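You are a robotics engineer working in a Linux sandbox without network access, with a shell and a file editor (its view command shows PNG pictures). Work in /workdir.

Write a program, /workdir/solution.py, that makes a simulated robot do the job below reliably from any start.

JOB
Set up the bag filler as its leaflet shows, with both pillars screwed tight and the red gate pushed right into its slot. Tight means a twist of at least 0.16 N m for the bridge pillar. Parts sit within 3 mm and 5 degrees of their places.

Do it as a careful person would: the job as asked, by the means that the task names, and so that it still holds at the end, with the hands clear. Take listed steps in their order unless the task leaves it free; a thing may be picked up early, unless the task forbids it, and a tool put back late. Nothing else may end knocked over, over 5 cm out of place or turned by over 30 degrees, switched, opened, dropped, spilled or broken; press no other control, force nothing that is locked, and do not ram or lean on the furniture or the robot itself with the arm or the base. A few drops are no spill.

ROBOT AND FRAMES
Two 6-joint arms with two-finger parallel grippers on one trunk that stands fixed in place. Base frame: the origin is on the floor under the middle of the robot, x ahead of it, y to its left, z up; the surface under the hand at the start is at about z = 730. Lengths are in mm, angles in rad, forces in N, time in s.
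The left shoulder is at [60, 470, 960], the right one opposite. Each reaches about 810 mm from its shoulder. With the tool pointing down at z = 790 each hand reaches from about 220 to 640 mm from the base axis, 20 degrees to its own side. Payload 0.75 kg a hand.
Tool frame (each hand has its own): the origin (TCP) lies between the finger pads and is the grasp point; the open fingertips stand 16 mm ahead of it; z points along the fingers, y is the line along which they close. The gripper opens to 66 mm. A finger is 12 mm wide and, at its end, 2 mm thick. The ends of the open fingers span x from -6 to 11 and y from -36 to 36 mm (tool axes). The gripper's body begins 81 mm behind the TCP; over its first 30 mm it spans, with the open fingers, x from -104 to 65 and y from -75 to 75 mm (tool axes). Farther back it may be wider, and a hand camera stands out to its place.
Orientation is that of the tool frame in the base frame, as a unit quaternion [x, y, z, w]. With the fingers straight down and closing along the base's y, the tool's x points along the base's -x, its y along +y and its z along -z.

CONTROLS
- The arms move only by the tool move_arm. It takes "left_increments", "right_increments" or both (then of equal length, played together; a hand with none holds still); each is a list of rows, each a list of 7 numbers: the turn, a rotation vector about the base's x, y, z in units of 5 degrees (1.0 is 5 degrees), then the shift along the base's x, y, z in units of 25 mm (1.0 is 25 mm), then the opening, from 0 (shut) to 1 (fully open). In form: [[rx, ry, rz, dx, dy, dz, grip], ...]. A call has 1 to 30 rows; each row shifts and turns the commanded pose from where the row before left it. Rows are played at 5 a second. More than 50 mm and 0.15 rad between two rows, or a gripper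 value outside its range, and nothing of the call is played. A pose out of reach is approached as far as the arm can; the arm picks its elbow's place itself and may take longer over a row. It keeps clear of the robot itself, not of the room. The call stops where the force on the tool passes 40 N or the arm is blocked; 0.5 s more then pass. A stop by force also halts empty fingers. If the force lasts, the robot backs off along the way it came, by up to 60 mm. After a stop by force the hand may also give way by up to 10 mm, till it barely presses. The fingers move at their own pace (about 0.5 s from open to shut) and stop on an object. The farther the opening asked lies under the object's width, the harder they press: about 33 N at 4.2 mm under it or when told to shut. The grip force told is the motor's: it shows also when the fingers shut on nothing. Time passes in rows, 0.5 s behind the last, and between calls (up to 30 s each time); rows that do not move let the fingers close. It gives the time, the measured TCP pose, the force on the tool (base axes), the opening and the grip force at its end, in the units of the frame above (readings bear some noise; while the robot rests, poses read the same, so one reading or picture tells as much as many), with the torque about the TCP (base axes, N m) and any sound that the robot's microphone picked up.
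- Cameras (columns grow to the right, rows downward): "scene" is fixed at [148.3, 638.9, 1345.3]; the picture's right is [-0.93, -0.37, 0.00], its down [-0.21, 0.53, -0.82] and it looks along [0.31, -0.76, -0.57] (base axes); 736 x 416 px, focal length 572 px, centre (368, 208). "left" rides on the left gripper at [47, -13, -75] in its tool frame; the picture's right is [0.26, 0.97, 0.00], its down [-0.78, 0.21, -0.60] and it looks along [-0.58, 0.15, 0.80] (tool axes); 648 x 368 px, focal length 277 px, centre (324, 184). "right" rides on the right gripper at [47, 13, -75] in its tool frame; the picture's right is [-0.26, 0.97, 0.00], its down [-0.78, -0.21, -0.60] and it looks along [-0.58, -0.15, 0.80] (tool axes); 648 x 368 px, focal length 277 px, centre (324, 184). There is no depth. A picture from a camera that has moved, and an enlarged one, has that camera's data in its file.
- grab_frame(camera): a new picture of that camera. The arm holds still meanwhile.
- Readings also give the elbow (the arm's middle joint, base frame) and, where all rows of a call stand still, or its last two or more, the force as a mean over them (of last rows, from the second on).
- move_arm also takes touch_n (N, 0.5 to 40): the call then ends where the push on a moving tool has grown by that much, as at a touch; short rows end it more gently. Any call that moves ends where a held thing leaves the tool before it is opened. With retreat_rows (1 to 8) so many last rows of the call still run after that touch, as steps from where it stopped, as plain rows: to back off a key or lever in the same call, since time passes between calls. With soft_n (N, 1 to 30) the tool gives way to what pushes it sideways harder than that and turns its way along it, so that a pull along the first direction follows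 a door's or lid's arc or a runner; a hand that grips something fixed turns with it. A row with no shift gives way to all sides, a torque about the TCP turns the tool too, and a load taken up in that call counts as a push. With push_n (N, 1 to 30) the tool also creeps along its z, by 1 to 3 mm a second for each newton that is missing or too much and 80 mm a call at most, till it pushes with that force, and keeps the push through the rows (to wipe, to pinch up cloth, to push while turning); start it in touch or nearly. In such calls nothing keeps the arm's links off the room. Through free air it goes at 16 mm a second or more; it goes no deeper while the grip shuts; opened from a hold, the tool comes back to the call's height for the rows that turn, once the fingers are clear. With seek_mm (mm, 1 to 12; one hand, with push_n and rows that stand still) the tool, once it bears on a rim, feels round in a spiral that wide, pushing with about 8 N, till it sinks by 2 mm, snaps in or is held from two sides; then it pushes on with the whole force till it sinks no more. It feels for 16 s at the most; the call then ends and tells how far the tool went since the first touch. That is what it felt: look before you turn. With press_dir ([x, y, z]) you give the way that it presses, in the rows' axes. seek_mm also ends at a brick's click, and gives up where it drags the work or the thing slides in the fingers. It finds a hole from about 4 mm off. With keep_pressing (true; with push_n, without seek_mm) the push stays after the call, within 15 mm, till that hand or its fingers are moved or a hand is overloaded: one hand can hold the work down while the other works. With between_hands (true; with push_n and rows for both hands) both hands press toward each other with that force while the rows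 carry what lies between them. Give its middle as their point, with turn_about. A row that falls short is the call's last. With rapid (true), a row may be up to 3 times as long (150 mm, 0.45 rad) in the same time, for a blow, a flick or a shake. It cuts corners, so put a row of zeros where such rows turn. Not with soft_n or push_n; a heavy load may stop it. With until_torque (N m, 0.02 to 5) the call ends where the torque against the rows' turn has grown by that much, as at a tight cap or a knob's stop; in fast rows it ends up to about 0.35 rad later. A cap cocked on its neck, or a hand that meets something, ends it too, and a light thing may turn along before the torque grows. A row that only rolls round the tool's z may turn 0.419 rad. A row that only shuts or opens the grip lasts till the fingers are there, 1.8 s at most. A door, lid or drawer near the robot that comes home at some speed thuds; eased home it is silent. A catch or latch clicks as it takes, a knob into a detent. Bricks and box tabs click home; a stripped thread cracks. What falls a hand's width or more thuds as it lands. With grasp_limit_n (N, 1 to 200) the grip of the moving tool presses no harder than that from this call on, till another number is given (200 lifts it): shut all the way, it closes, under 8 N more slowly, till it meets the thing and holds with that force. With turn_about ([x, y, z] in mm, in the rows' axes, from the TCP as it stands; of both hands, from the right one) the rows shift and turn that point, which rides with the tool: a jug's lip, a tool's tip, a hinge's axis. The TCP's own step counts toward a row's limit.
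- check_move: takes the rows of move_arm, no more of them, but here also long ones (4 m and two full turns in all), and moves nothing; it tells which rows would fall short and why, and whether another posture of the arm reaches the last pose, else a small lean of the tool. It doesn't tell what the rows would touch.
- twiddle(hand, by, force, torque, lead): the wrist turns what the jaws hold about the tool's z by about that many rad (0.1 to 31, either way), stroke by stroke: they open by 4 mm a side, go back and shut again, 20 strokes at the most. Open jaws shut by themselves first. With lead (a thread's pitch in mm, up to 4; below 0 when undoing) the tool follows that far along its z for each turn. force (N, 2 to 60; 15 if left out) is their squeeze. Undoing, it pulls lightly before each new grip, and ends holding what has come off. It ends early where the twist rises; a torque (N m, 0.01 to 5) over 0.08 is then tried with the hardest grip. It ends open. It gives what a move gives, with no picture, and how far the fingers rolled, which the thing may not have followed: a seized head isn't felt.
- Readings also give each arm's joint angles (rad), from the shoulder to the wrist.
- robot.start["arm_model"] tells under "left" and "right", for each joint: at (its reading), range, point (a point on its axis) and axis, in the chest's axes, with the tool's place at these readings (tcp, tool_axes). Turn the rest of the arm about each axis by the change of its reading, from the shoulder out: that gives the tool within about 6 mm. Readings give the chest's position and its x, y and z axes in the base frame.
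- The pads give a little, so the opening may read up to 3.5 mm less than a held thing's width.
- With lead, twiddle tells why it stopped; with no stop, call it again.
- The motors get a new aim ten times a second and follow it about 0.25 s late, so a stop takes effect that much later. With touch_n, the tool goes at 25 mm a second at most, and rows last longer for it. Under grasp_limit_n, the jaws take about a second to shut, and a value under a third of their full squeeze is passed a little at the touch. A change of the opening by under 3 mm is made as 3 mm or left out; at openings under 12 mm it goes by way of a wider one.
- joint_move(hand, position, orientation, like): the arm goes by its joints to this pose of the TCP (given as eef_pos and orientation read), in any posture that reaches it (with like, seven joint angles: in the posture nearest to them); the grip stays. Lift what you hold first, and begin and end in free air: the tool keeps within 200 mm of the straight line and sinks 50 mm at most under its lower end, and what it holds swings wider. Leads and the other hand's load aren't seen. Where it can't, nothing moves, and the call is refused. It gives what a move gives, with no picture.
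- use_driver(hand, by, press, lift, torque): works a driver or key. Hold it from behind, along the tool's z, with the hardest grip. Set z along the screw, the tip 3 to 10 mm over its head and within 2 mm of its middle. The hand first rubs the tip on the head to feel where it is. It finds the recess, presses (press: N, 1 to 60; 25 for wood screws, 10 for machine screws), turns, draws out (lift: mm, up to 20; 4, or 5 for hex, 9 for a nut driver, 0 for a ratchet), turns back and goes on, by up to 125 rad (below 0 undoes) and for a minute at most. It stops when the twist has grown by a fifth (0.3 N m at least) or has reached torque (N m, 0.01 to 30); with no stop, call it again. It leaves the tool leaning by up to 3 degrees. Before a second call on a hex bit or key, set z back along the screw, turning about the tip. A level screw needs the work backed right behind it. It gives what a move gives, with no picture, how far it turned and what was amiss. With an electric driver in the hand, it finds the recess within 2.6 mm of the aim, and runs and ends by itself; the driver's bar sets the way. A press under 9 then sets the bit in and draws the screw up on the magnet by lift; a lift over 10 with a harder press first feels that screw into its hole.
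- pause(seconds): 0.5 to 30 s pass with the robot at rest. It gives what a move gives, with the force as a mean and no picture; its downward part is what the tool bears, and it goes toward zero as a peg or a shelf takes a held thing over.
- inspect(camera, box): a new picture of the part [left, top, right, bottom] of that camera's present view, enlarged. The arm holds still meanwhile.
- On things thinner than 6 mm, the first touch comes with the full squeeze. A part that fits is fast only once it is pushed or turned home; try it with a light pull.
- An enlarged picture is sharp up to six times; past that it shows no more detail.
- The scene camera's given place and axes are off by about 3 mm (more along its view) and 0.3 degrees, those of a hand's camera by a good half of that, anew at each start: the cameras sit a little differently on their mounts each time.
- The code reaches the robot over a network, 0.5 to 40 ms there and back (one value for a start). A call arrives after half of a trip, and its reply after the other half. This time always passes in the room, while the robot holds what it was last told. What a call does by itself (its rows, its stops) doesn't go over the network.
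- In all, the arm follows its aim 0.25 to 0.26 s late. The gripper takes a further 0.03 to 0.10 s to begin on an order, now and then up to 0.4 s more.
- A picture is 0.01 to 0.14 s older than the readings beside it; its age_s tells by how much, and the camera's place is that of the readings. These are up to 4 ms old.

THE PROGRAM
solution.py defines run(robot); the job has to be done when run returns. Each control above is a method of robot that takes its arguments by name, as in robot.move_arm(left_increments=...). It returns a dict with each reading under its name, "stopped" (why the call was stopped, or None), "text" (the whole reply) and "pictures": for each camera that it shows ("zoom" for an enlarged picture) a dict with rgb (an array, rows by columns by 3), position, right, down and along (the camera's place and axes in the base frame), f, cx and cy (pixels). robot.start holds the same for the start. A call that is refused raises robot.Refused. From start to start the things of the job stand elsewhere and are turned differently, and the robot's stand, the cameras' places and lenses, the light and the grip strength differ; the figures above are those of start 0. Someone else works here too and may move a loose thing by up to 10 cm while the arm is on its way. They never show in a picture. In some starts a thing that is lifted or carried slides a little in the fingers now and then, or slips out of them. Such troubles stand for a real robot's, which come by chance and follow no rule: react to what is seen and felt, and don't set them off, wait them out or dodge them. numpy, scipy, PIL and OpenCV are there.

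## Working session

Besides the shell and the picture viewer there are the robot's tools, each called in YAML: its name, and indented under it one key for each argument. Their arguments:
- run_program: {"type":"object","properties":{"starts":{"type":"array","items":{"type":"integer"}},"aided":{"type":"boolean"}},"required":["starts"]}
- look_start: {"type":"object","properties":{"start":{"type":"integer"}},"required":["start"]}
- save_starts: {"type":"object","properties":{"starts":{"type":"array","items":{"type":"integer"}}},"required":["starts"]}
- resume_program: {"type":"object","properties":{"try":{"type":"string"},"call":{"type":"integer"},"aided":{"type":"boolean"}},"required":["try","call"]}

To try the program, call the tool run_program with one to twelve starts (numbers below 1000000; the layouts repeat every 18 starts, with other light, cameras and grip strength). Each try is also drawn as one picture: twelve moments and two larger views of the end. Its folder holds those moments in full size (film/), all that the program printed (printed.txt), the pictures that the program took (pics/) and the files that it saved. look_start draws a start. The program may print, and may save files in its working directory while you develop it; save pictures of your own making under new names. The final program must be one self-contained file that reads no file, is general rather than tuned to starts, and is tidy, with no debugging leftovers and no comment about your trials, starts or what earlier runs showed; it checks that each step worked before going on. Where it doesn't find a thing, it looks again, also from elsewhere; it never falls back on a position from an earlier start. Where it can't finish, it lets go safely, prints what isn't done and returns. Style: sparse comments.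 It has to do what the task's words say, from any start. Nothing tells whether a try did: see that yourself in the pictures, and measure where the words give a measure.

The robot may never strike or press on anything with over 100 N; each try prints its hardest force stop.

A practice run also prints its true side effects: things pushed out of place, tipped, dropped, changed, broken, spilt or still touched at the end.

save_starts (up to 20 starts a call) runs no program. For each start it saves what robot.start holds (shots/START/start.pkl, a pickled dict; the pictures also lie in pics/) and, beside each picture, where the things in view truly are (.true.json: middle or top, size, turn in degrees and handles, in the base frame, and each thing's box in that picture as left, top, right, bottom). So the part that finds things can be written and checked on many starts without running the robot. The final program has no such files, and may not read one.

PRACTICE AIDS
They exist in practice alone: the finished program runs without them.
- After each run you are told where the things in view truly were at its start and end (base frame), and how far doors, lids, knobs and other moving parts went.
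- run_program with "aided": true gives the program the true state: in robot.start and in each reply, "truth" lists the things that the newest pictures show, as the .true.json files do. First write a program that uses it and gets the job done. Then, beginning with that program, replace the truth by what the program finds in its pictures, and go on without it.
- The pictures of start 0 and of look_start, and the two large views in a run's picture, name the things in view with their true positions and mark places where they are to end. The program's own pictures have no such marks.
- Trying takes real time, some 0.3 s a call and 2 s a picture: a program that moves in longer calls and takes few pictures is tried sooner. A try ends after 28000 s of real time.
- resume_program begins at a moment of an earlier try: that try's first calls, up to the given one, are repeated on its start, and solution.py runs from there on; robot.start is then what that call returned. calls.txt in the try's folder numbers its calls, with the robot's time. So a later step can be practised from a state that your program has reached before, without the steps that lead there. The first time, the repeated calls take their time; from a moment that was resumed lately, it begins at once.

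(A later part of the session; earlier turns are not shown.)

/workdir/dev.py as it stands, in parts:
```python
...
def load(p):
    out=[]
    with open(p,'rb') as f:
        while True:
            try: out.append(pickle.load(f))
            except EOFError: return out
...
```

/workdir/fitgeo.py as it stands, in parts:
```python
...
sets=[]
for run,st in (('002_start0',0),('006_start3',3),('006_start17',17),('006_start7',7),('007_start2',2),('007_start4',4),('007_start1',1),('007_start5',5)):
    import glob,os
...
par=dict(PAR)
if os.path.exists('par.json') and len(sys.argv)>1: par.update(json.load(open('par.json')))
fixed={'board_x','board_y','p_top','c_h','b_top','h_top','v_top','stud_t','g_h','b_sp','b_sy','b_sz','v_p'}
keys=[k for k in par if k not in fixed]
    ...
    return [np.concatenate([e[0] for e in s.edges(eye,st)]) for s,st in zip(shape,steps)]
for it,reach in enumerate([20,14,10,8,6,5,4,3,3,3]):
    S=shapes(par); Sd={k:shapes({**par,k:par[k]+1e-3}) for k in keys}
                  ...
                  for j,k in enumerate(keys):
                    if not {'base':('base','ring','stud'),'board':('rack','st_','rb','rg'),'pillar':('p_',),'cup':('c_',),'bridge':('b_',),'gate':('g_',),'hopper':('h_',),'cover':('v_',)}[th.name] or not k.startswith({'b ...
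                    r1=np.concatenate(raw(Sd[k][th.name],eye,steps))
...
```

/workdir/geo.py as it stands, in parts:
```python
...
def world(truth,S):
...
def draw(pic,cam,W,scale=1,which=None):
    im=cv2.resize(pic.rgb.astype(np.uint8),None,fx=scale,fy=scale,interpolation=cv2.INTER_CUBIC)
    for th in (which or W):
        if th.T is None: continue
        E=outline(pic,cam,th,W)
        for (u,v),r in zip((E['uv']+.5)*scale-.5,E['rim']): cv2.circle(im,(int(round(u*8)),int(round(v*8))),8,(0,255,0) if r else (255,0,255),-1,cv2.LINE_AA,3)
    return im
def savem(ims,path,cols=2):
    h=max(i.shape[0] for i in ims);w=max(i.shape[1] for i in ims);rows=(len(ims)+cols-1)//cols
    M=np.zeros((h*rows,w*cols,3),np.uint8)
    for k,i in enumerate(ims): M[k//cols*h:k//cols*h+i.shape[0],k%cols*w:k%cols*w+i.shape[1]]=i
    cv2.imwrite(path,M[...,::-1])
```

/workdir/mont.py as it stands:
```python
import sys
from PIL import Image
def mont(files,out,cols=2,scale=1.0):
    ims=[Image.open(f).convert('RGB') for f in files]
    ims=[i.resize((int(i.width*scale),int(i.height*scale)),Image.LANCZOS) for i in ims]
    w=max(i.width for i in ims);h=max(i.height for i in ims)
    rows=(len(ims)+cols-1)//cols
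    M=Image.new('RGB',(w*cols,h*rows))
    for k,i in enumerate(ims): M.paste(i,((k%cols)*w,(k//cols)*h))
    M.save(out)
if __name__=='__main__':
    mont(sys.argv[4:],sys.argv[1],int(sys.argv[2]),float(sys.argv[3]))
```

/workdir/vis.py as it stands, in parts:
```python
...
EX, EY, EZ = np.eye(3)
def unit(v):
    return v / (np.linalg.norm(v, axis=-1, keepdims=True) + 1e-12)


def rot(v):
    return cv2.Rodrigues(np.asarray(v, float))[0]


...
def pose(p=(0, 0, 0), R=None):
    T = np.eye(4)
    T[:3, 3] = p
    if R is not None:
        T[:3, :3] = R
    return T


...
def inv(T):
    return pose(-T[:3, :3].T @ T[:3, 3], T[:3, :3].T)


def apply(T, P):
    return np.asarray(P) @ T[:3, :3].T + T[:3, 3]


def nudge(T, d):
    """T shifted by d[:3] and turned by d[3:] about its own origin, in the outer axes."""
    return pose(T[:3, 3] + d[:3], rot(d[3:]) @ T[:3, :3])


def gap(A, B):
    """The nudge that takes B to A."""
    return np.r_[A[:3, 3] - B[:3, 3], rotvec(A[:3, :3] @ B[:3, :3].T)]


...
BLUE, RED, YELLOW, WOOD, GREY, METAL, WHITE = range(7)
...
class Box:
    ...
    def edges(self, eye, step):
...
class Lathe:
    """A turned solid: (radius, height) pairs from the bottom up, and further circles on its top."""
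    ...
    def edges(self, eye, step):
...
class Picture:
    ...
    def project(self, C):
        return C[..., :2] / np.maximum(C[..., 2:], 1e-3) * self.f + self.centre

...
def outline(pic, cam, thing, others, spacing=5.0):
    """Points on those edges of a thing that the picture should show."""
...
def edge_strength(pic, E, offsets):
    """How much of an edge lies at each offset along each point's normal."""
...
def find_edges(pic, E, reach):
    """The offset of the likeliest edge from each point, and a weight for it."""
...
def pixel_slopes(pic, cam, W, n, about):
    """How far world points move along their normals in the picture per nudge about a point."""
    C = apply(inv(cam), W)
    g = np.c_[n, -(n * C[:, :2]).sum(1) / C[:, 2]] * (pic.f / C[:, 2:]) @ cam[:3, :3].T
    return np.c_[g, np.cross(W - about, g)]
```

```bash
cd /workdir; time python3 fitgeo.py; python3 -c "
from geo import *; import pickle
o=pickle.load(open('tmp/ov.pkl','rb'))
savem([o[0][0],o[1][1],o[1][3],o[1][4],o[2][5],o[4][2],o[6][2],o[5][0]],'tmp/a.png')"
```

```text
0 1.8297476128235426
1 0.9748089515547469
2 0.29769259449343194
3 0.2087649983823573
4 0.2033049348877135
5 0.18078979152078228
6 0.15906890616910338
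7 0.13585672014179695
8 0.13340284930072116
9 0.13232060462845827
{'base_x': 49.81, 'base_y': 94.83, 'base_h': 15.51, 'base_r': 2.0, 'base_z0': 2.79, 'ring_o': 30.97, 'ring_i': 27.6, 'ring_h': 23.01, 'stud_r': 2.97, 'stud_y': 68.03, 'stud_c': -0.02, 'stud_t': 28.0, 'board_x': 160.0, 'board_y': 270.0, 'rack_x0': 80.02, 'rack_x1': 120.09, 'rack_y0': 135.09, 'rack_y1': 235.15, 'rack_h': 16.04, 'st_x': 90.05, 'st_y': -190.04, 'st_w': 30.02, 'st_h': 19.94, 'rb_x0': -100.02, 'rb_x1': -50.11, 'rb_y0': 40.12, 'rb_y1': 49.92, 'rb_h': 18.15, 'rg_x0': -79.06, 'rg_x1': -71.15, 'rg_x2': -33.98, 'rg_x3': -26.06, 'rg_y': 24.92, 'rg_h': 12.15, 'rg_h2': 12.08, 'p_r': 12.0, 'p_r2': 12.13, 'p_m': 46.97, 'p_h': 82.08, 'p_pin': 6.01, 'p_c': 95.79, 'p_t': 4.5, 'p_top': 99.0, 'c_r0': 24.13, 'c_r1': 23.41, 'c_ri': 23.42, 'c_h': 38.0, 'b_x': 15.04, 'b_y': 83.05, 'b_z0': 16.01, 'b_z1': 31.0, 'b_w': 23.04, 'b_wy': 23.06, 'b_zb': 16.29, 'b_top': 38.0, 'b_bore': 15.46, 'b_hole': 6.28, 'b_hy': 68.04, 'b_lip': -32.96, 'b_ly': 23.02, 'b_lz': 20.73, 'b_sy': 17.5, 'b_sz': 25.0, 'b_sp': 15.0, 'g_x0': -29.58, 'g_x1': 36.29, 'g_y': 17.06, 'g_t': 3.04, 'g_hx0': -37.55, 'g_hx1': -29.68, 'g_hy': 11.98, 'g_h': 24.0, 'g_hz': 0.09, 'g_r': 2.07, 'h_r': 42.01, 'h_ri': 39.09, 'h_z2': 52.0, 'h_z1': 19.85, 'h_n': 18.03, 'h_top': 70.0, 'v_r': 42.98, 'v_z0': 6.95, 'v_z1': 10.0, 'v_k0': 10.76, 'v_k1': 11.77, 'v_kz': 23.33, 'v_k2': 9.96, 'v_top': 30.0, 'v_p': 38.0}
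[ 2.29 -1.53  2.92 -0.04 -0.04  0.05]
[-0.88  2.92  2.96 -0.04  0.04  0.06]
[-0.78 -1.78 -0.33 -0.06  0.1   0.16]
[-4.71  4.75 -0.87 -0.03 -0.06 -0.17]
[ 0.5   4.77  4.46  0.26  0.1  -0.14]
[-4.09 -1.45 -0.02  0.25 -0.27 -0.05]
[-5.93 -3.44  0.25  0.17 -0.15 -0.07]
[-5.26  0.98  1.24 -0.05 -0.04 -0.05]
real	0m48.257s
user	0m49.121s
sys	0m0.631s
```

View /workdir/tmp/a.png

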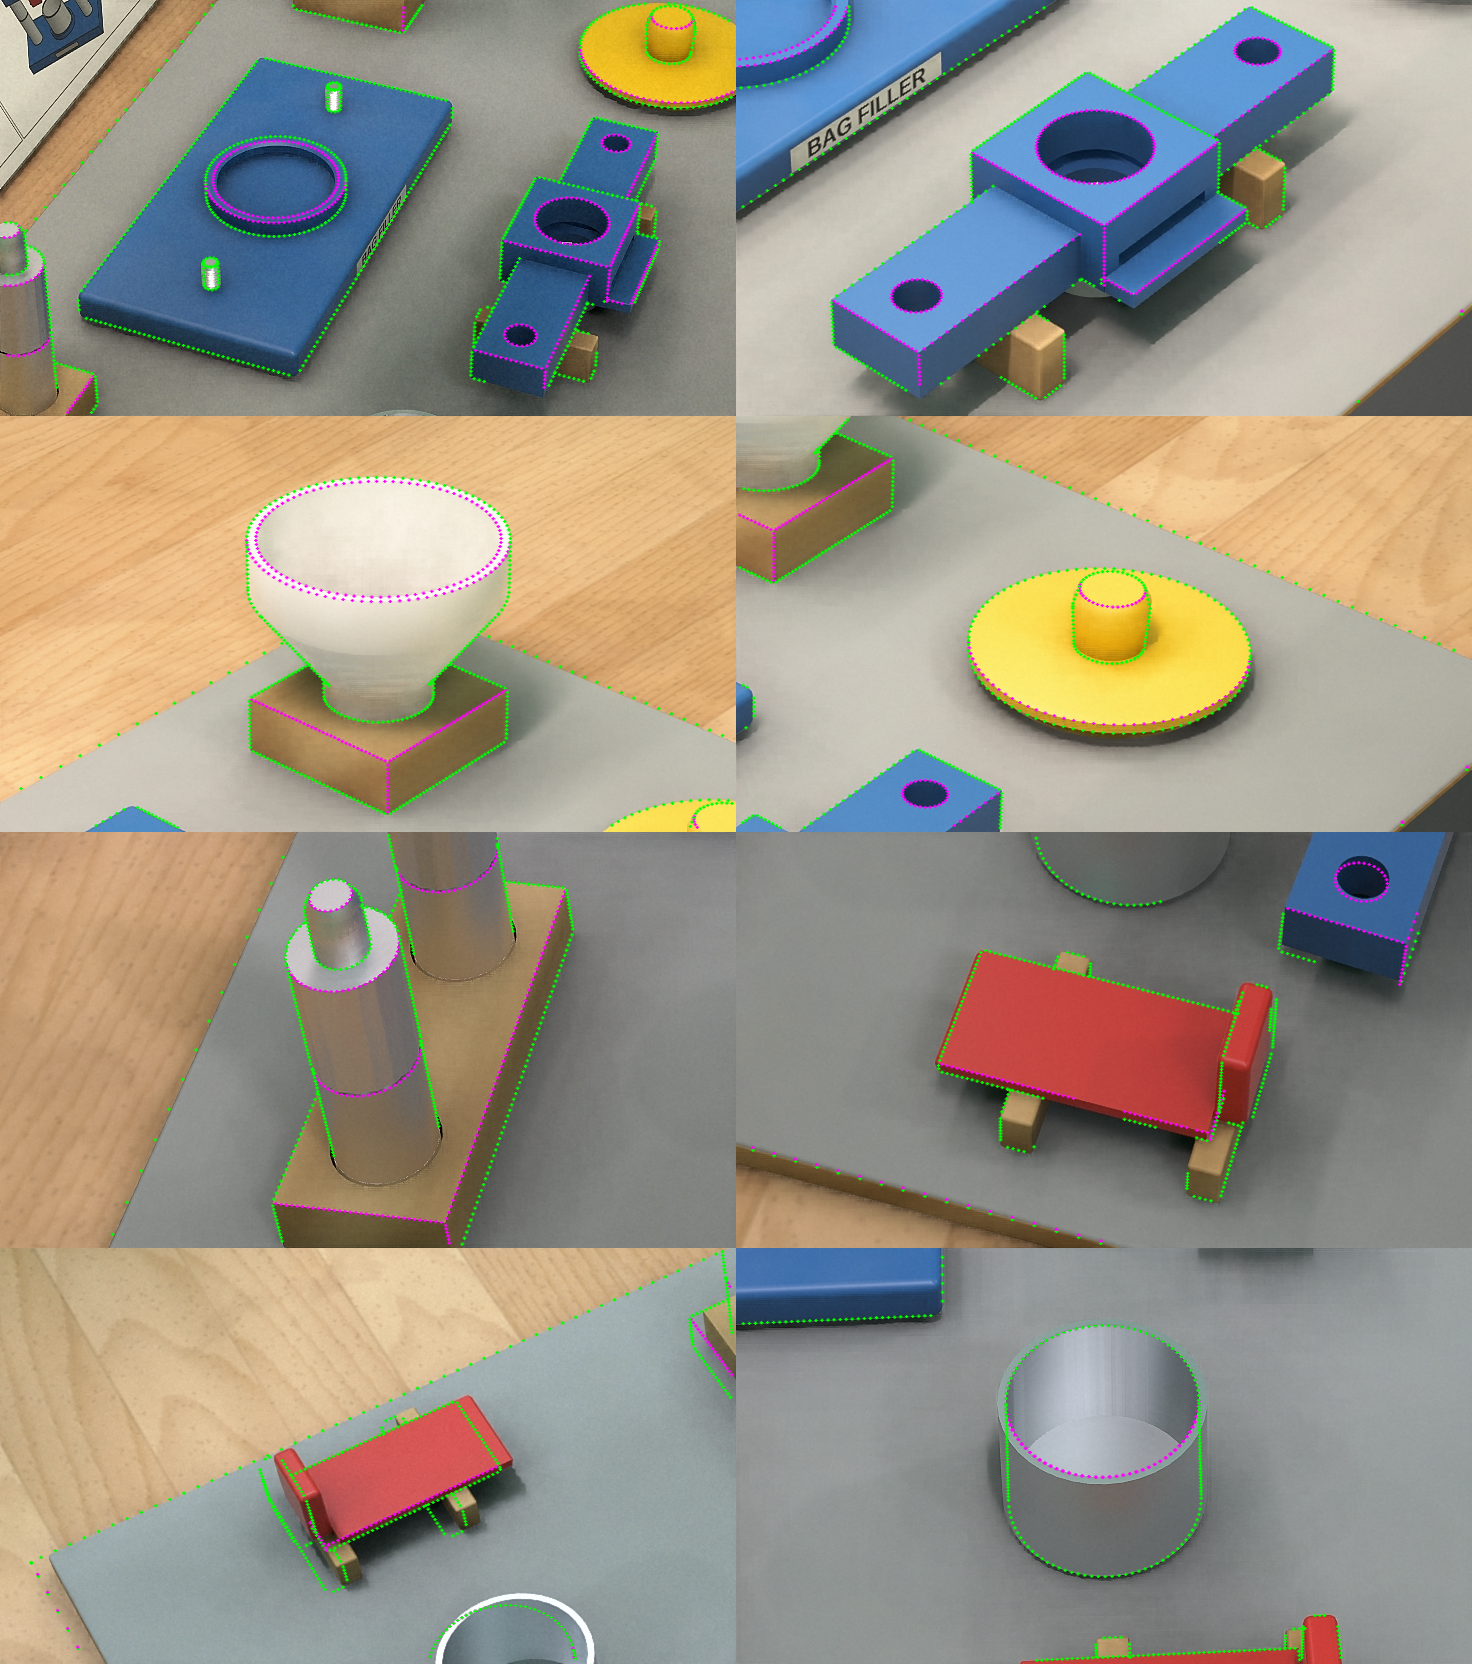

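```bash
cd /workdir; python3 - <<'E'
import json
p=json.load(open('par.json')); p.update(c_r0=25.5,c_r1=25.4,c_ri=23.4,stud_r=4,stud_c=.8,base_h=16,base_z0=3,base_r=2.5,ring_h=23); json.dump(p,open('par.json','w'))
s=open('fitgeo.py').read()
s=s.replace("fixed={","fixed={'stud_r','stud_c','c_r0','c_r1','base_x','base_y',").replace(",('007_start1',1),('007_start5',5)","").replace("[20,14,10,8,6,5,4,3,3,3]","[20,14,10,8,6,4,3,3,3,3]").replace("it>=2","it>=5").replace("'board_x','board_y',","").replace("('rack','st_'","('board','rack','st_'")
open('fitgeo.py','w').write(s)
E
python3 fitgeo.py 1 | tail -7; python3 mont.py tmp/a.png 2 1.4 $(ls runs/006_start3/pics/*left.png | sed -n '2p;4p;5p;7p')
```

```text
{'base_x': 49.81, 'base_y': 94.83, 'base_h': 16.51, 'base_r': 3.56, 'base_z0': 1.92, 'ring_o': 30.97, 'ring_i': 27.59, 'ring_h': 23.06, 'stud_r': 4.0, 'stud_y': 68.0, 'stud_c': 0.8, 'stud_t': 28.0, 'board_x': 159.54, 'board_y': 269.47, 'rack_x0': 80.0, 'rack_x1': 120.04, 'rack_y0': 134.91, 'rack_y1': 234.95, 'rack_h': 15.94, 'st_x': 90.06, 'st_y': -190.19, 'st_w': 30.0, 'st_h': 19.96, 'rb_x0': -99.87, 'rb_x1': -49.99, 'rb_y0': 40.19, 'rb_y1': 49.87, 'rb_h': 18.19, 'rg_x0': -78.89, 'rg_x1': -70.99, 'rg_x2': -33.86, 'rg_x3': -25.96, 'rg_y': 24.9, 'rg_h': 12.15, 'rg_h2': 12.15, 'p_r': 11.99, 'p_r2': 12.12, 'p_m': 47.01, 'p_h': 82.04, 'p_pin': 6.0, 'p_c': 95.76, 'p_t': 4.49, 'p_top': 99.0, 'c_r0': 25.5, 'c_r1': 25.4, 'c_ri': 23.39, 'c_h': 38.0, 'b_x': 15.02, 'b_y': 83.01, 'b_z0': 16.05, 'b_z1': 31.03, 'b_w': 23.02, 'b_wy': 23.05, 'b_zb': 16.3, 'b_top': 38.0, 'b_bore': 15.45, 'b_hole': 6.28, 'b_hy': 68.01, 'b_lip': -32.93, 'b_ly': 23.01, 'b_lz': 20.72, 'b_sy': 17.5, 'b_sz': 25.0, 'b_sp': 15.0, 'g_x0': -29.43, 'g_x1': 36.36, 'g_y': 17.04, 'g_t': 3.0, 'g_hx0': -37.39, 'g_hx1':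 -29.48, 'g_hy': 11.97, 'g_h': 24.0, 'g_hz': 0.02, 'g_r': 2.16, 'h_r': 42.0, 'h_ri': 39.09, 'h_z2': 52.06, 'h_z1': 19.86, 'h_n': 17.97, 'h_top': 70.0, 'v_r': 42.95, 'v_z0': 7.03, 'v_z1': 10.09, 'v_k0': 10.8, 'v_k1': 11.68, 'v_kz': 22.95, 'v_k2': 9.93, 'v_top': 30.0, 'v_p': 38.0}
[ 2.98 -1.45  1.66 -0.1  -0.04  0.02]
[ 0.12  3.52  1.99 -0.1   0.05  0.01]
[-0.66 -1.72 -1.74 -0.13  0.08  0.15]
[-3.87  6.12 -1.51 -0.1  -0.03 -0.19]
[ 0.79  4.82  2.87  0.19  0.09 -0.15]
[-4.22 -1.36 -1.44  0.18 -0.29 -0.06]
```

View /workdir/tmp/a.png

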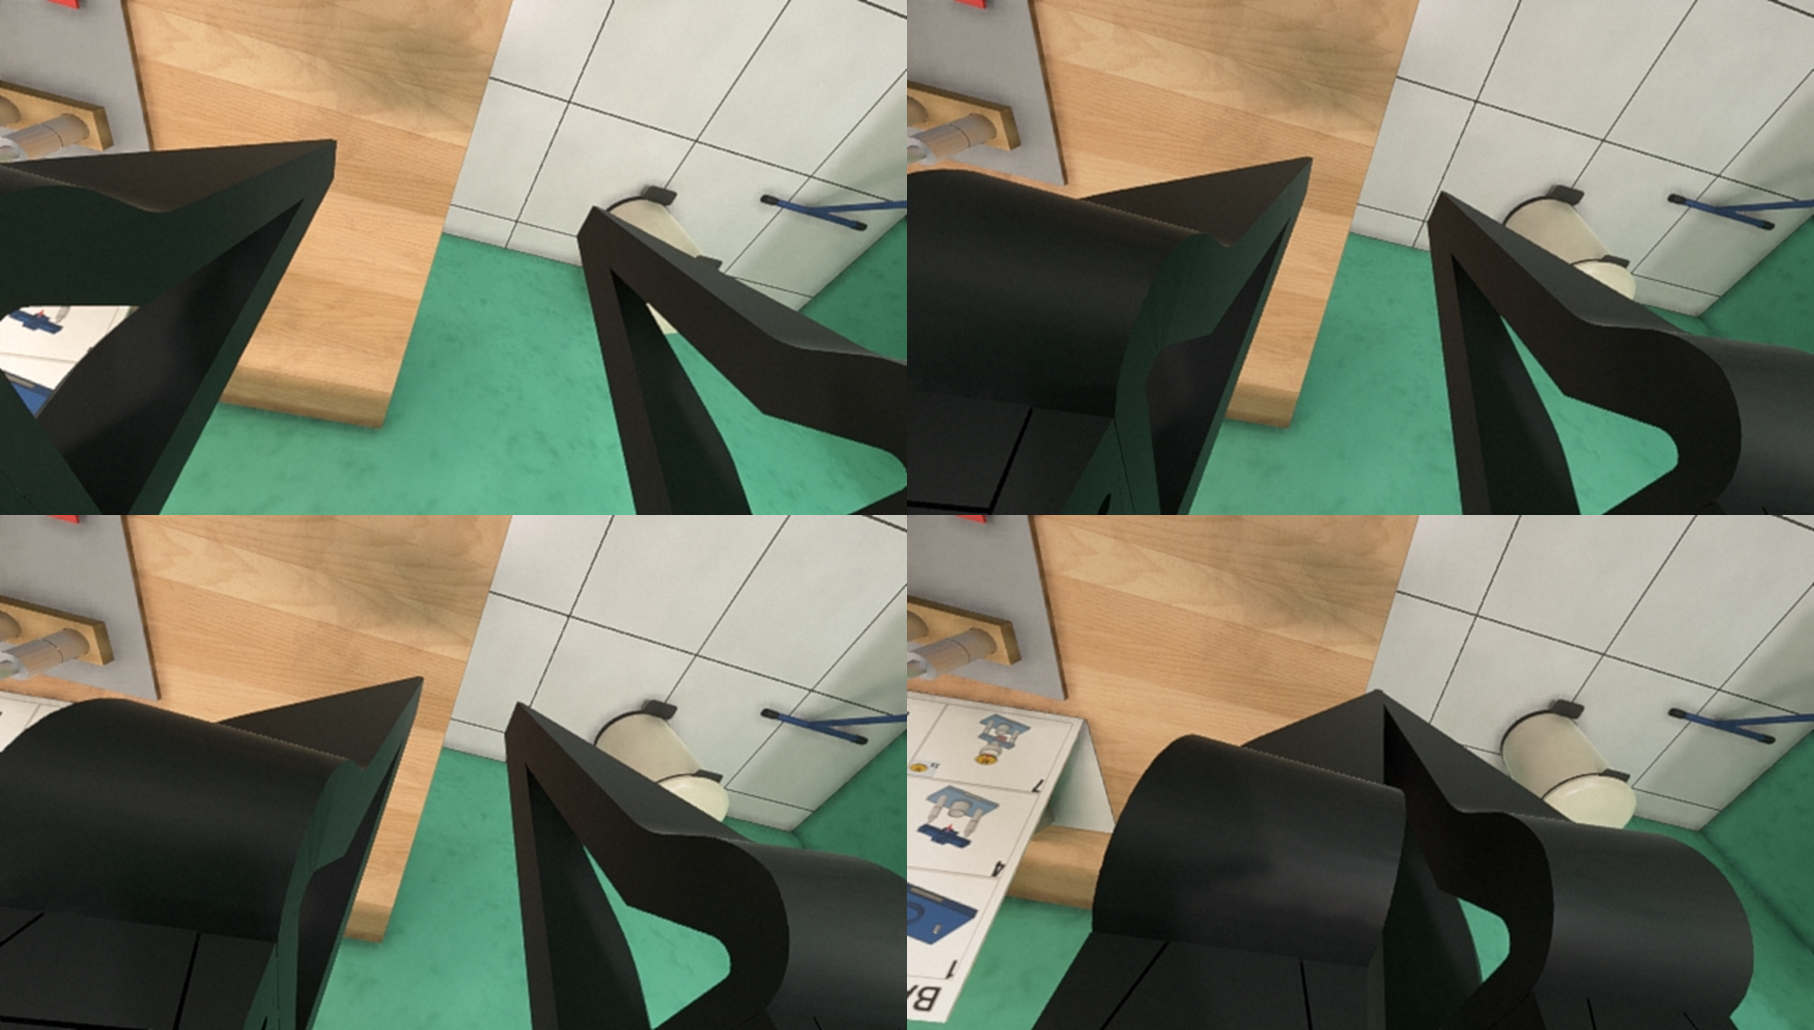

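```bash
cd /workdir; cat > t4.py <<'E'
from dev import *; from geo import *
L=load('runs/006_start3/log.pkl')
for h in('left','right'):
  rs=[r for n,k,r in L if n=='grab_frame' and k['camera']==h]; 
  ms=[L[i-1][2] for i,(n,k,r) in enumerate(L) if n=='grab_frame' and k['camera']==h]
  X=[inv(pose(m[h+'_eef_pos'],Ro.from_quat(m[h+'_orientation']).as_matrix()))@Picture(r['pictures'][h]).told for m,r in zip(ms,rs)]
  print(rs[0].keys()); print(np.round(np.mean(X,0),4).tolist())
  if h=='left': C=np.mean(X,0)
def tri(side,obs):
    A=[];b=[]
    for w,(u,v) in obs:
        u=(u%907)/1.4;v=(v%515)/1.4
        d=unit(C[:3,:3]@np.array([(u-324)/277,(v-184)/277,1])); o=C[:3,3]-EY*side*w/2
        M=np.eye(3)-np.outer(d,d);A.append(M);b.append(M@o)
    x,res,*_=np.linalg.lstsq(np.vstack(A),np.concatenate(b),rcond=None);return x,res
print(tri(1,[(66,(596,207)),(33,(1445,192)),(24,(520,703)),(0,(1380,690))]))
print(tri(1,[(66,(578,238)),(33,(1428,225)),(24,(505,735))]))
print(tri(-1,[(66,(334,141)),(33,(1311,158)),(24,(422,678)),(0,(1378,690))]))
print('knuckle',tri(1,[(66,(790,345)),(33,(1590,322)),(24,(650,830)),(0,(1458,808))]))
print('knuckleL',tri(-1,[(66,(160,211)),(33,(1232,246)),(24,(362,768))]))
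print('round',tri(1,[(33,(1740,440)),(24,(789,945)),(0,(1553,925))]))
print('inner tri tip',tri(1,[(66,(611,268)),(33,(1452,253)),(24,(527,764))]))
print('inner corner',tri(1,[(66,(765,414)),(33,(1564,394)),(24,(627,905)),(0,(1440,890))]))
print('L top of round inner',tri(-1,[(33,(1200,233)),(24,(345,761)),(0,(1400,790))]))
print('L top of round outer',tri(-1,[(33,(950,170)),(24,(105,699)),(0,(1190,735))]))
print('L end of round inner',tri(-1,[(33,(1114,417)),(24,(275,942)),(0,(1368,968))]))
def ony(side,w,u,v,y=0):
    u=(u%907)/1.4;v=(v%515)/1.4
    d=C[:3,:3]@np.array([(u-324)/277,(v-184)/277,1]); o=C[:3,3]-EY*side*w/2
    return o+d*(y-o[1])/d[1]
print([ony(1,66,*a) for a in[(596,207),(578,238),(636,512),(790,345),(905,365)]]); print([ony(-1,66,*a) for a in[(334,141),(334,178),(172,512),(160,211)]])
print([ony(1,33,*a) for a in[(1590,322),(1650,328),(1700,350),(1730,390),(1740,440),(1715,500)]])
E
python3 t4.py; python3 - <<'E'
import sys; sys.path.insert(0,'/workdir')
from PIL import Image
a=Image.open('/workdir/shots/4/pics/000_scene.png').crop((270,0,500,250)).resize((690,750),Image.LANCZOS)
b=Image.open('/workdir/shots/0/pics/000_scene.png').crop((260,0,490,250)).resize((690,750),Image.LANCZOS)
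M=Image.new('RGB',(1380,750));M.paste(a,(0,0));M.paste(b,(690,0));M=M.point(lambda v:int(255*(v/255)**0.6));M.save('/workdir/tmp/a.png')
E
```

```text
dict_keys(['stopped', 'text', 'taken', 'truth', 'pictures'])
[[0.2553, -0.7759, -0.577, 47.6432], [0.9669, 0.2047, 0.1526, -13.1791], [-0.0003, -0.5968, 0.8024, -75.9527], [0.0, 0.0, 0.0, 1.0]]
dict_keys(['stopped', 'text', 'taken', 'truth', 'pictures'])
[[-0.2572, -0.7755, -0.5766, 47.044], [0.9664, -0.2055, -0.1546, 12.1594], [0.0014, -0.5969, 0.8023, -75.276], [0.0, 0.0, 0.0, 1.0]]
(array([ 9.82,  1.83, 11.59]), array([0.25]))
(array([-0.29,  1.47, 11.76]), array([0.07]))
(array([ 9.73,  1.16, 12.16]), array([0.04]))
knuckle (array([ 21.66,   5.47, -42.97]), array([0.49]))
knuckleL (array([ 20.42,  -4.37, -40.88]), array([0.11]))
round (array([ 26.79,   6.58, -60.17]), array([0.07]))
inner tri tip (array([ 2.89,  3.71, -4.63]), array([0.01]))
inner corner (array([ 12.4 ,   6.19, -46.98]), array([0.17]))
L top of round inner (array([ 28.48,  -4.75, -50.64]), array([0.12]))
L top of round outer (array([ 29.33, -21.94, -50.4 ]), array([0.11]))
L end of round inner (array([ 22.14,  -5.97, -62.59]), array([0.09]))
[array([10.96,  0.  ,  8.57]), array([1.11, 0.  , 9.03]), array([-12.5 ,   0.  , -50.37]), array([ 24.04,   0.  , -46.23]), array([ 30.53,   0.  , -53.92])]
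[array([ 7.23,  0.  , 17.99]), array([-4.79,  0.  , 21.75]), array([-13.04,   0.  , -56.33]), array([ 25.43,   0.  , -47.26])]
[array([ 25.94,   0.  , -48.44]), array([ 30.47,   0.  , -53.35]), array([ 32.39,   0.  , -57.25]), array([ 32.1 ,   0.  , -60.42]), array([ 30.45,   0.  , -63.  ]), array([ 26.52,   0.  , -65.01])]
```

View /workdir/tmp/a.png

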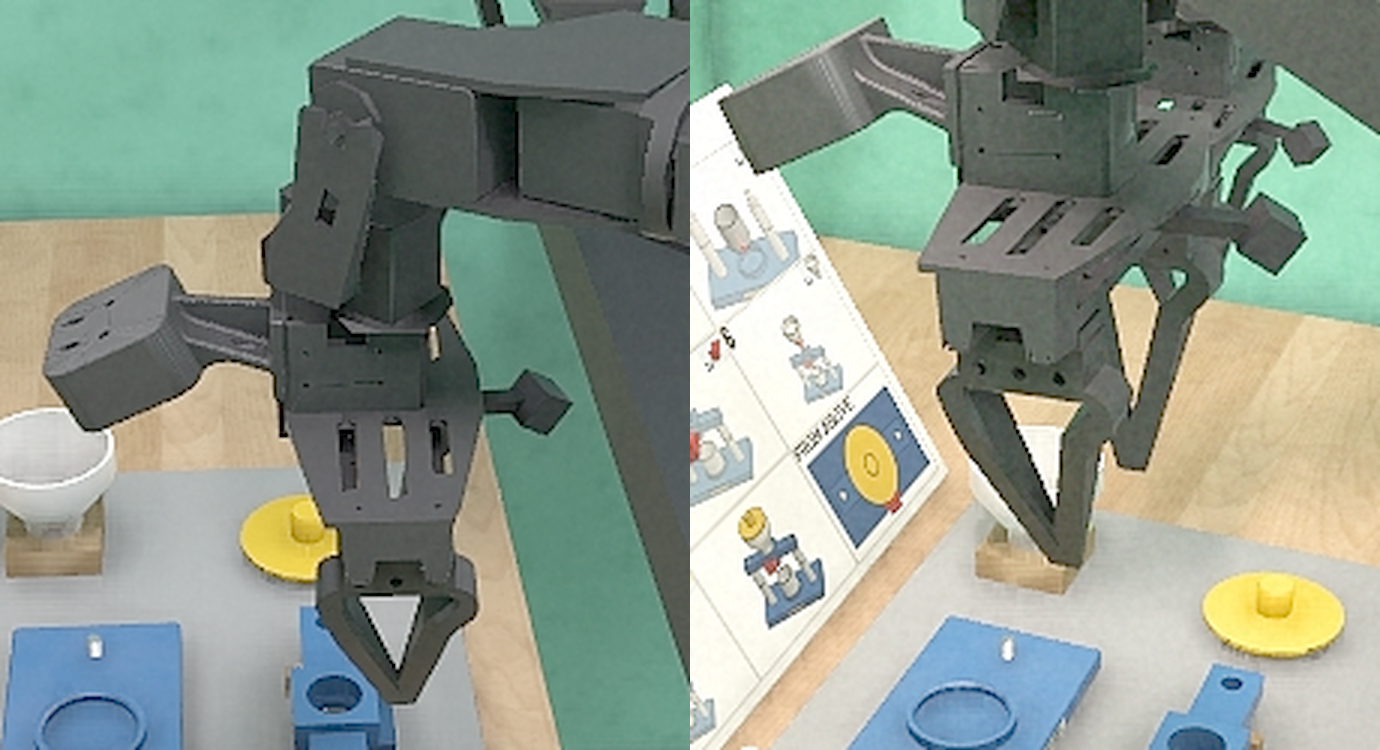

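```bash
cd /workdir; cat >> vis.py <<'E'


BOARD_TOP, BASE_TOP, STUD_TOP, STUD_Y = 739.0, 16.0, 28.0, 68.0
SHAPES = dict(
    board=[Box(GREY, (-159.5, -269.5, -1), (159.5, 269.5, 0)), Box(WOOD, (80, 135, 0), (120, 235, 16)),
           Box(WOOD, (60, -220, 0), (120, -160, 20)),
           Box(WOOD, (-100, 40, 0), (-50, 50, 18), 1), Box(WOOD, (-100, -50, 0), (-50, -40, 18), 1),
           Box(WOOD, (-79, 203, 0), (-71, 253, 12), 1), Box(WOOD, (-34, 203, 0), (-26, 253, 12), 1)],
    base=[Box(BLUE, (-49.8, -94.8, 2.2), (49.8, 94.8, 16.2), 3), Lathe(BLUE, [(31, 16), (31, 23)], circles=[(27.6, 23)])]
    + [Lathe(METAL, [(4, 16), (4, 27), (3.1, 28)], at=(0, y), smooth=(1, 2)) for y in (-STUD_Y, STUD_Y)],
    pillar=[Lathe(METAL, [(12, 0), (12, 47), (12.1, 48), (12.1, 82)], smooth=(2,)),
            Lathe(METAL, [(6, 82), (6, 95.8), (4.5, 99)], smooth=(1,))],
    cup=[Lathe(METAL, [(25.5, 0), (25.4, 38)], circles=[(23.4, 38)])],
    bridge=[Box(BLUE, (-15, -83, 16), (15, 83, 31)), Box(BLUE, (-23, -23, 16.2), (23, 23, 38)),
            Box(BLUE, (-33, -23, 16.2), (-22, 23, 20.7)), Lathe(BLUE, [], circles=[(15.5, 38)])]
    + [Lathe(BLUE, [], at=(0, y), circles=[(6.3, 31)]) for y in (-STUD_Y, STUD_Y)],
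    gate=[Box(RED, (-29.5, -17, 0), (36.4, 17, 3)), Box(RED, (-37.4, -12, 0), (-29.4, 12, 24), 2.1)],
    hopper=[Lathe(WHITE, [(18, 12), (18, 20), (42, 52), (42, 70)], circles=[(39.1, 70)], smooth=(1, 2))],
    cover=[Lathe(YELLOW, [(43, 7), (43, 10)]), Lathe(YELLOW, [(10.8, 10), (11.7, 23), (11.5, 27), (9.9, 30)], smooth=(1, 2))])

# One finger as two convex pieces, in tool axes, with y counted outward from its pad.
FINGER = [np.array([(x, y, z) for x, z, ys in piece for y in ys], float) for piece in (
    [(10.5, 14, (0, 2.5)), (-1.5, 14, (0, 2.5)), (22, -44, (3.5, 20)), (-28, -44, (3.5, 20))],
    [(21, -42, (4, 21)), (29, -49, (4, 23)), (30, -56, (4, 25)), (27, -63, (4, 26)), (22, -66, (4, 27)),
     (-28, -44, (4, 21)), (-33, -62, (4, 26))])]


def mask_fingers(pic, mount, width):
    for side in (-1, 1):
        for piece in FINGER:
            P = (piece + EY * width / 2) * [1, side, 1]
            hull = cv2.convexHull(pic.project(apply(inv(mount), P)).clip(-2e4, 2e4).astype(np.int32))
            cv2.fillConvexPoly(pic.blocked, hull, 1)
    grow = int(pic.f / 277 * 7) * 2 + 1
    pic.blocked = cv2.dilate(pic.blocked, np.ones((grow, grow), np.uint8))


def solve_robust(J, shift, weight, prior, pull, scale):
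    x = np.zeros(J.shape[1])
    for _ in range(4):
        w = weight / (1 + ((shift - J @ x) / scale) ** 2) ** 2
        H = J.T @ (J * w[:, None])
        x = np.linalg.solve(H + prior, J.T @ (w * shift) + prior @ pull)
    return x, H


def slide_to_fit(pic, cam, things, others, reach):
    """Turns the camera so that the coloured outlines fall on the picture's edges."""
    Es = [outline(pic, cam, t, others, 9) for t in things]
    E = {k: np.concatenate([e[k] for e in Es]) for k in Es[0]}
    E = {k: v[E["rim"] & (E["colour"] < METAL)] for k, v in E.items()}
    if len(E["uv"]) < 15:
        return cam
    span = int(reach * 1.5) + 12
    S = edge_strength(pic, E, np.arange(-span, span + 1.0))
    S = cv2.GaussianBlur((S / (S + 15)).astype(np.float32), (9, 1), 1.5)
    grid = np.arange(-reach, reach + 1, 2.0)
    moves = np.array([(u, v, a) for u in grid for v in grid for a in np.linspace(-1, 1, 9) * reach / 600])
    arm = E["uv"] - pic.centre
    ray = np.c_[arm / pic.f, np.ones(len(arm))]
    J = pixel_slopes(pic, np.eye(4), ray, E["n"], np.zeros(3))[:, 3:]
    turns = np.c_[-moves[:, 1] / pic.f, moves[:, 0] / pic.f, moves[:, 2]]
    k = np.clip(np.rint(J @ turns.T).astype(int) + span, 0, 2 * span)
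    score = S[np.arange(len(S))[:, None], k].mean(0) * (1 - .1 * (moves[:, :2] ** 2).sum(1) / reach ** 2)
    return cam @ pose(R=rot(-turns[score.argmax()]))


def fit_camera(pics, cam, things, others, reaches, sigma, guess=None):
    """The camera's pose from things of known place, with the share of their edges that was found."""
    prior = np.diag(1 / np.repeat(sigma, 3) ** 2)
    guess = cam if guess is None else guess
    H, share, count = np.zeros((6, 6)), 0.0, 0
    for reach in reaches:
        rows = []
        for pic in pics:
            for thing in things:
                E = outline(pic, cam, thing, others)
                rows.append((-pixel_slopes(pic, cam, apply(thing.T, E["P"]), E["n"], cam[:3, 3]), *find_edges(pic, E, reach)))
        J, shift, weight = (np.concatenate(x) for x in zip(*rows))
        if len(shift) < 10:
            break
        x, H = solve_robust(J, shift, weight * .3, prior, gap(guess, cam), reach / 3)
        cam = nudge(cam, x)
        good = (np.abs(shift - J @ x) < 1.2) & (weight > .2)
        share, count = good.mean(), good.sum()
    return cam, H, share, count
E
cat > t5.py <<'E'
from dev import *; from geo import *; from kin import Kin,J6
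import json,sys,time
def truthof(st):
    th={}
    for c in ['scene','left','right']:
        for t in json.load(open(f'shots/{st}/pics/000_{c}.true.json'))['things']: th[(t['name'],tuple(t['centre']))]=t
    return list(th.values())
def tp(m,h): return pose(m[h+'_eef_pos'],Ro.from_quat(m[h+'_orientation']).as_matrix())
def locs(path,st,show=True):
  L=load(path); W=world(truthof(st),SHAPES); ims=[]; out=[]
  for i,(n,k,r) in enumerate(L):
    if n!='grab_frame' or k['camera']=='scene': continue
    h=k['camera']; m=L[i-1][2]; p=Picture(r['pictures'][h]); Tr=tp(m,h); mount=inv(Tr)@p.told
    mask_fingers(p,mount,m[h+'_grip_width']); t0=time.time()
    use=[w for w in W if w.name in('base','board','gate','bridge','hopper','cover','pillar')]
    cam=slide_to_fit(p,p.told,use,W,30)
    cam,H,share,count=fit_camera([p],cam,use,W,[12,8,6,4,3,2.5],(15,.05),p.told)
    d=gap(cam@inv(mount),Tr)
    q=np.array(m[h+'_joint angles'])[J6]
    out.append((h,q,d,share,count,H,cam,Tr,mount,i))
    if show: print(h,Tr[:3,3],'d',d[:3],np.degrees(d[3:]),'tool',np.degrees(Tr[:3,:3].T@d[3:]),round(share,2),count,round(time.time()-t0,2))
    im=draw(p,cam,W); im[cv2.morphologyEx(p.blocked,cv2.MORPH_GRADIENT,np.ones((2,2)))>0]=255; ims.append(im)
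  return out,ims
if __name__=='__main__':
    out,ims=locs('runs/005_start3/log.pkl',3)
    savem([ims[i] for i in(0,2,4,7,9,10,13,17,18)],'tmp/a.png',3)
    for st in range(8):
        s=pickle.load(open(f'shots/{st}/start.pkl','rb'))
        print([(inv(tp(s,h))@Picture(s['pictures'][h]).told)[:3,3] for h in('left','right')])
E
python3 t5.py
```

```text
left [399.   61.6 947.8] d [-0.23 -2.49 -2.74] [-0.41  0.12  0.73] tool [ 0.41  0.13 -0.73] 0.87 399 0.21
left [420.8  41.6 880.6] d [-0.82 -2.33 -2.23] [-0.51  0.18  0.85] tool [ 0.37 -0.11 -0.93] 0.84 390 0.19
left [458.7  61.7 827.8] d [-0.23 -1.14 -1.45] [-0.79  0.33  0.69] tool [ 0.51 -0.33 -0.92] 0.88 299 0.16
left [457.1  62.9 878.2] d [-0.78 -1.93 -2.22] [-0.6   0.21  0.73] tool [ 0.31 -0.28 -0.87] 0.88 322 0.17
left [459.  179.4 877.9] d [-0.24 -2.21 -2.17] [-0.55  0.08  0.78] tool [ 0.38 -0.22 -0.85] 0.93 346 0.17
left [477.3 215.6 878. ] d [-0.55 -1.72 -2.7 ] [-0.49  0.07  0.85] tool [ 0.46 -0.19 -0.85] 0.94 285 0.15
left [346.3 229.6 825.5] d [ 0.94 -2.34 -2.4 ] [-0.48 -0.    0.85] tool [ 0.5   0.   -0.84] 0.92 311 0.17
left [339.6 227.2 814.2] d [-1.36 -0.27 -1.96] [-0.07  0.19  1.02] tool [-0.18 -0.08 -1.02] 0.79 649 0.28
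left [366.7 155.9 829.8] d [ 0.32 -1.86 -2.7 ] [-0.44 -0.01  0.88] tool [ 0.44 -0.01 -0.88] 0.84 347 0.18
left [306.1   3.8 838.4] d [ 0.14 -2.01 -3.  ] [-0.4   0.17  0.82] tool [ 0.4   0.17 -0.82] 0.84 550 0.21
left [279.   -0.6 800.6] d [ 0.91 -1.49 -3.05] [-0.57  0.4   0.72] tool [ 0.05  0.4  -0.92] 0.75 433 0.2
left [280.    4.5 862.6] d [ 0.74 -1.63 -3.  ] [-0.58  0.32  0.6 ] tool [ 0.14  0.34 -0.82] 0.85 509 0.22
left [317.4  42.7 818.2] d [-1.56 -0.43 -1.96] [-0.22  0.23  0.98] tool [-0.12 -0.23 -0.99] 0.85 543 0.21
right [399.3 -61.3 951.5] d [ 1.6  -2.13  0.18] [-1.36 -0.66  2.55] tool [ 1.37 -0.65 -2.55] 0.84 353 0.2
right [420.6 -41.8 883.8] d [ 1.32 -0.9   0.43] [-1.51 -0.83  2.74] tool [ 1.24  0.05 -2.99] 0.77 332 0.17
right [456.6 -64.1 826.2] d [ 0.05 -0.01 -0.31] [-1.54 -0.92  3.2 ] tool [ 0.61  0.49 -3.58] 0.78 246 0.16
right [455.6 -63.5 882.8] d [ 0.62 -0.38 -0.71] [-1.56 -0.97  2.95] tool [ 0.81  0.48 -3.35] 0.82 236 0.14
right [ 467.9 -190.5  874.8] d [ 1.07 -1.28 -0.35] [-1.44 -0.23  2.97] tool [ 1.46 -0.22 -2.97] 0.96 267 0.16
right [ 425.3 -259.7  828.1] d [-1.54  3.16 -1.79] [-1.28 -0.51  3.9 ] tool [-0.76  0.65 -4.01] 0.92 384 0.17
right [ 347.6 -193.9  835.5] d [ 1.21 -1.48 -0.33] [-1.27 -0.34  3.47] tool [ 1.25 -0.31 -3.48] 0.88 372 0.17
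right [ 307.8 -231.6  801.3] d [-0.5   1.45 -2.03] [-1.43 -0.64  3.41] tool [-0.13  0.52 -3.71] 0.84 415 0.24
[array([ 47.26, -11.98, -75.67]), array([ 47.03,  12.42, -75.57])]
[array([ 46.11, -12.71, -76.33]), array([ 47.05,  12.48, -75.28])]
[array([ 47.58, -13.23, -75.81]), array([ 47.05,  12.49, -74.94])]
[array([ 47.68, -12.99, -75.64]), array([ 47.32,  12.68, -75.08])]
[array([ 46.58, -12.19, -75.73]), array([ 47.07,  12.92, -75.71])]
[array([ 46.23, -12.67, -75.79]), array([ 47.28,  12.62, -75.51])]
[array([ 47.36, -11.88, -75.83]), array([ 47.38,  12.54, -75.15])]
[array([ 47.35, -13.23, -75.81]), array([ 46.93,  12.44, -75.31])]
```

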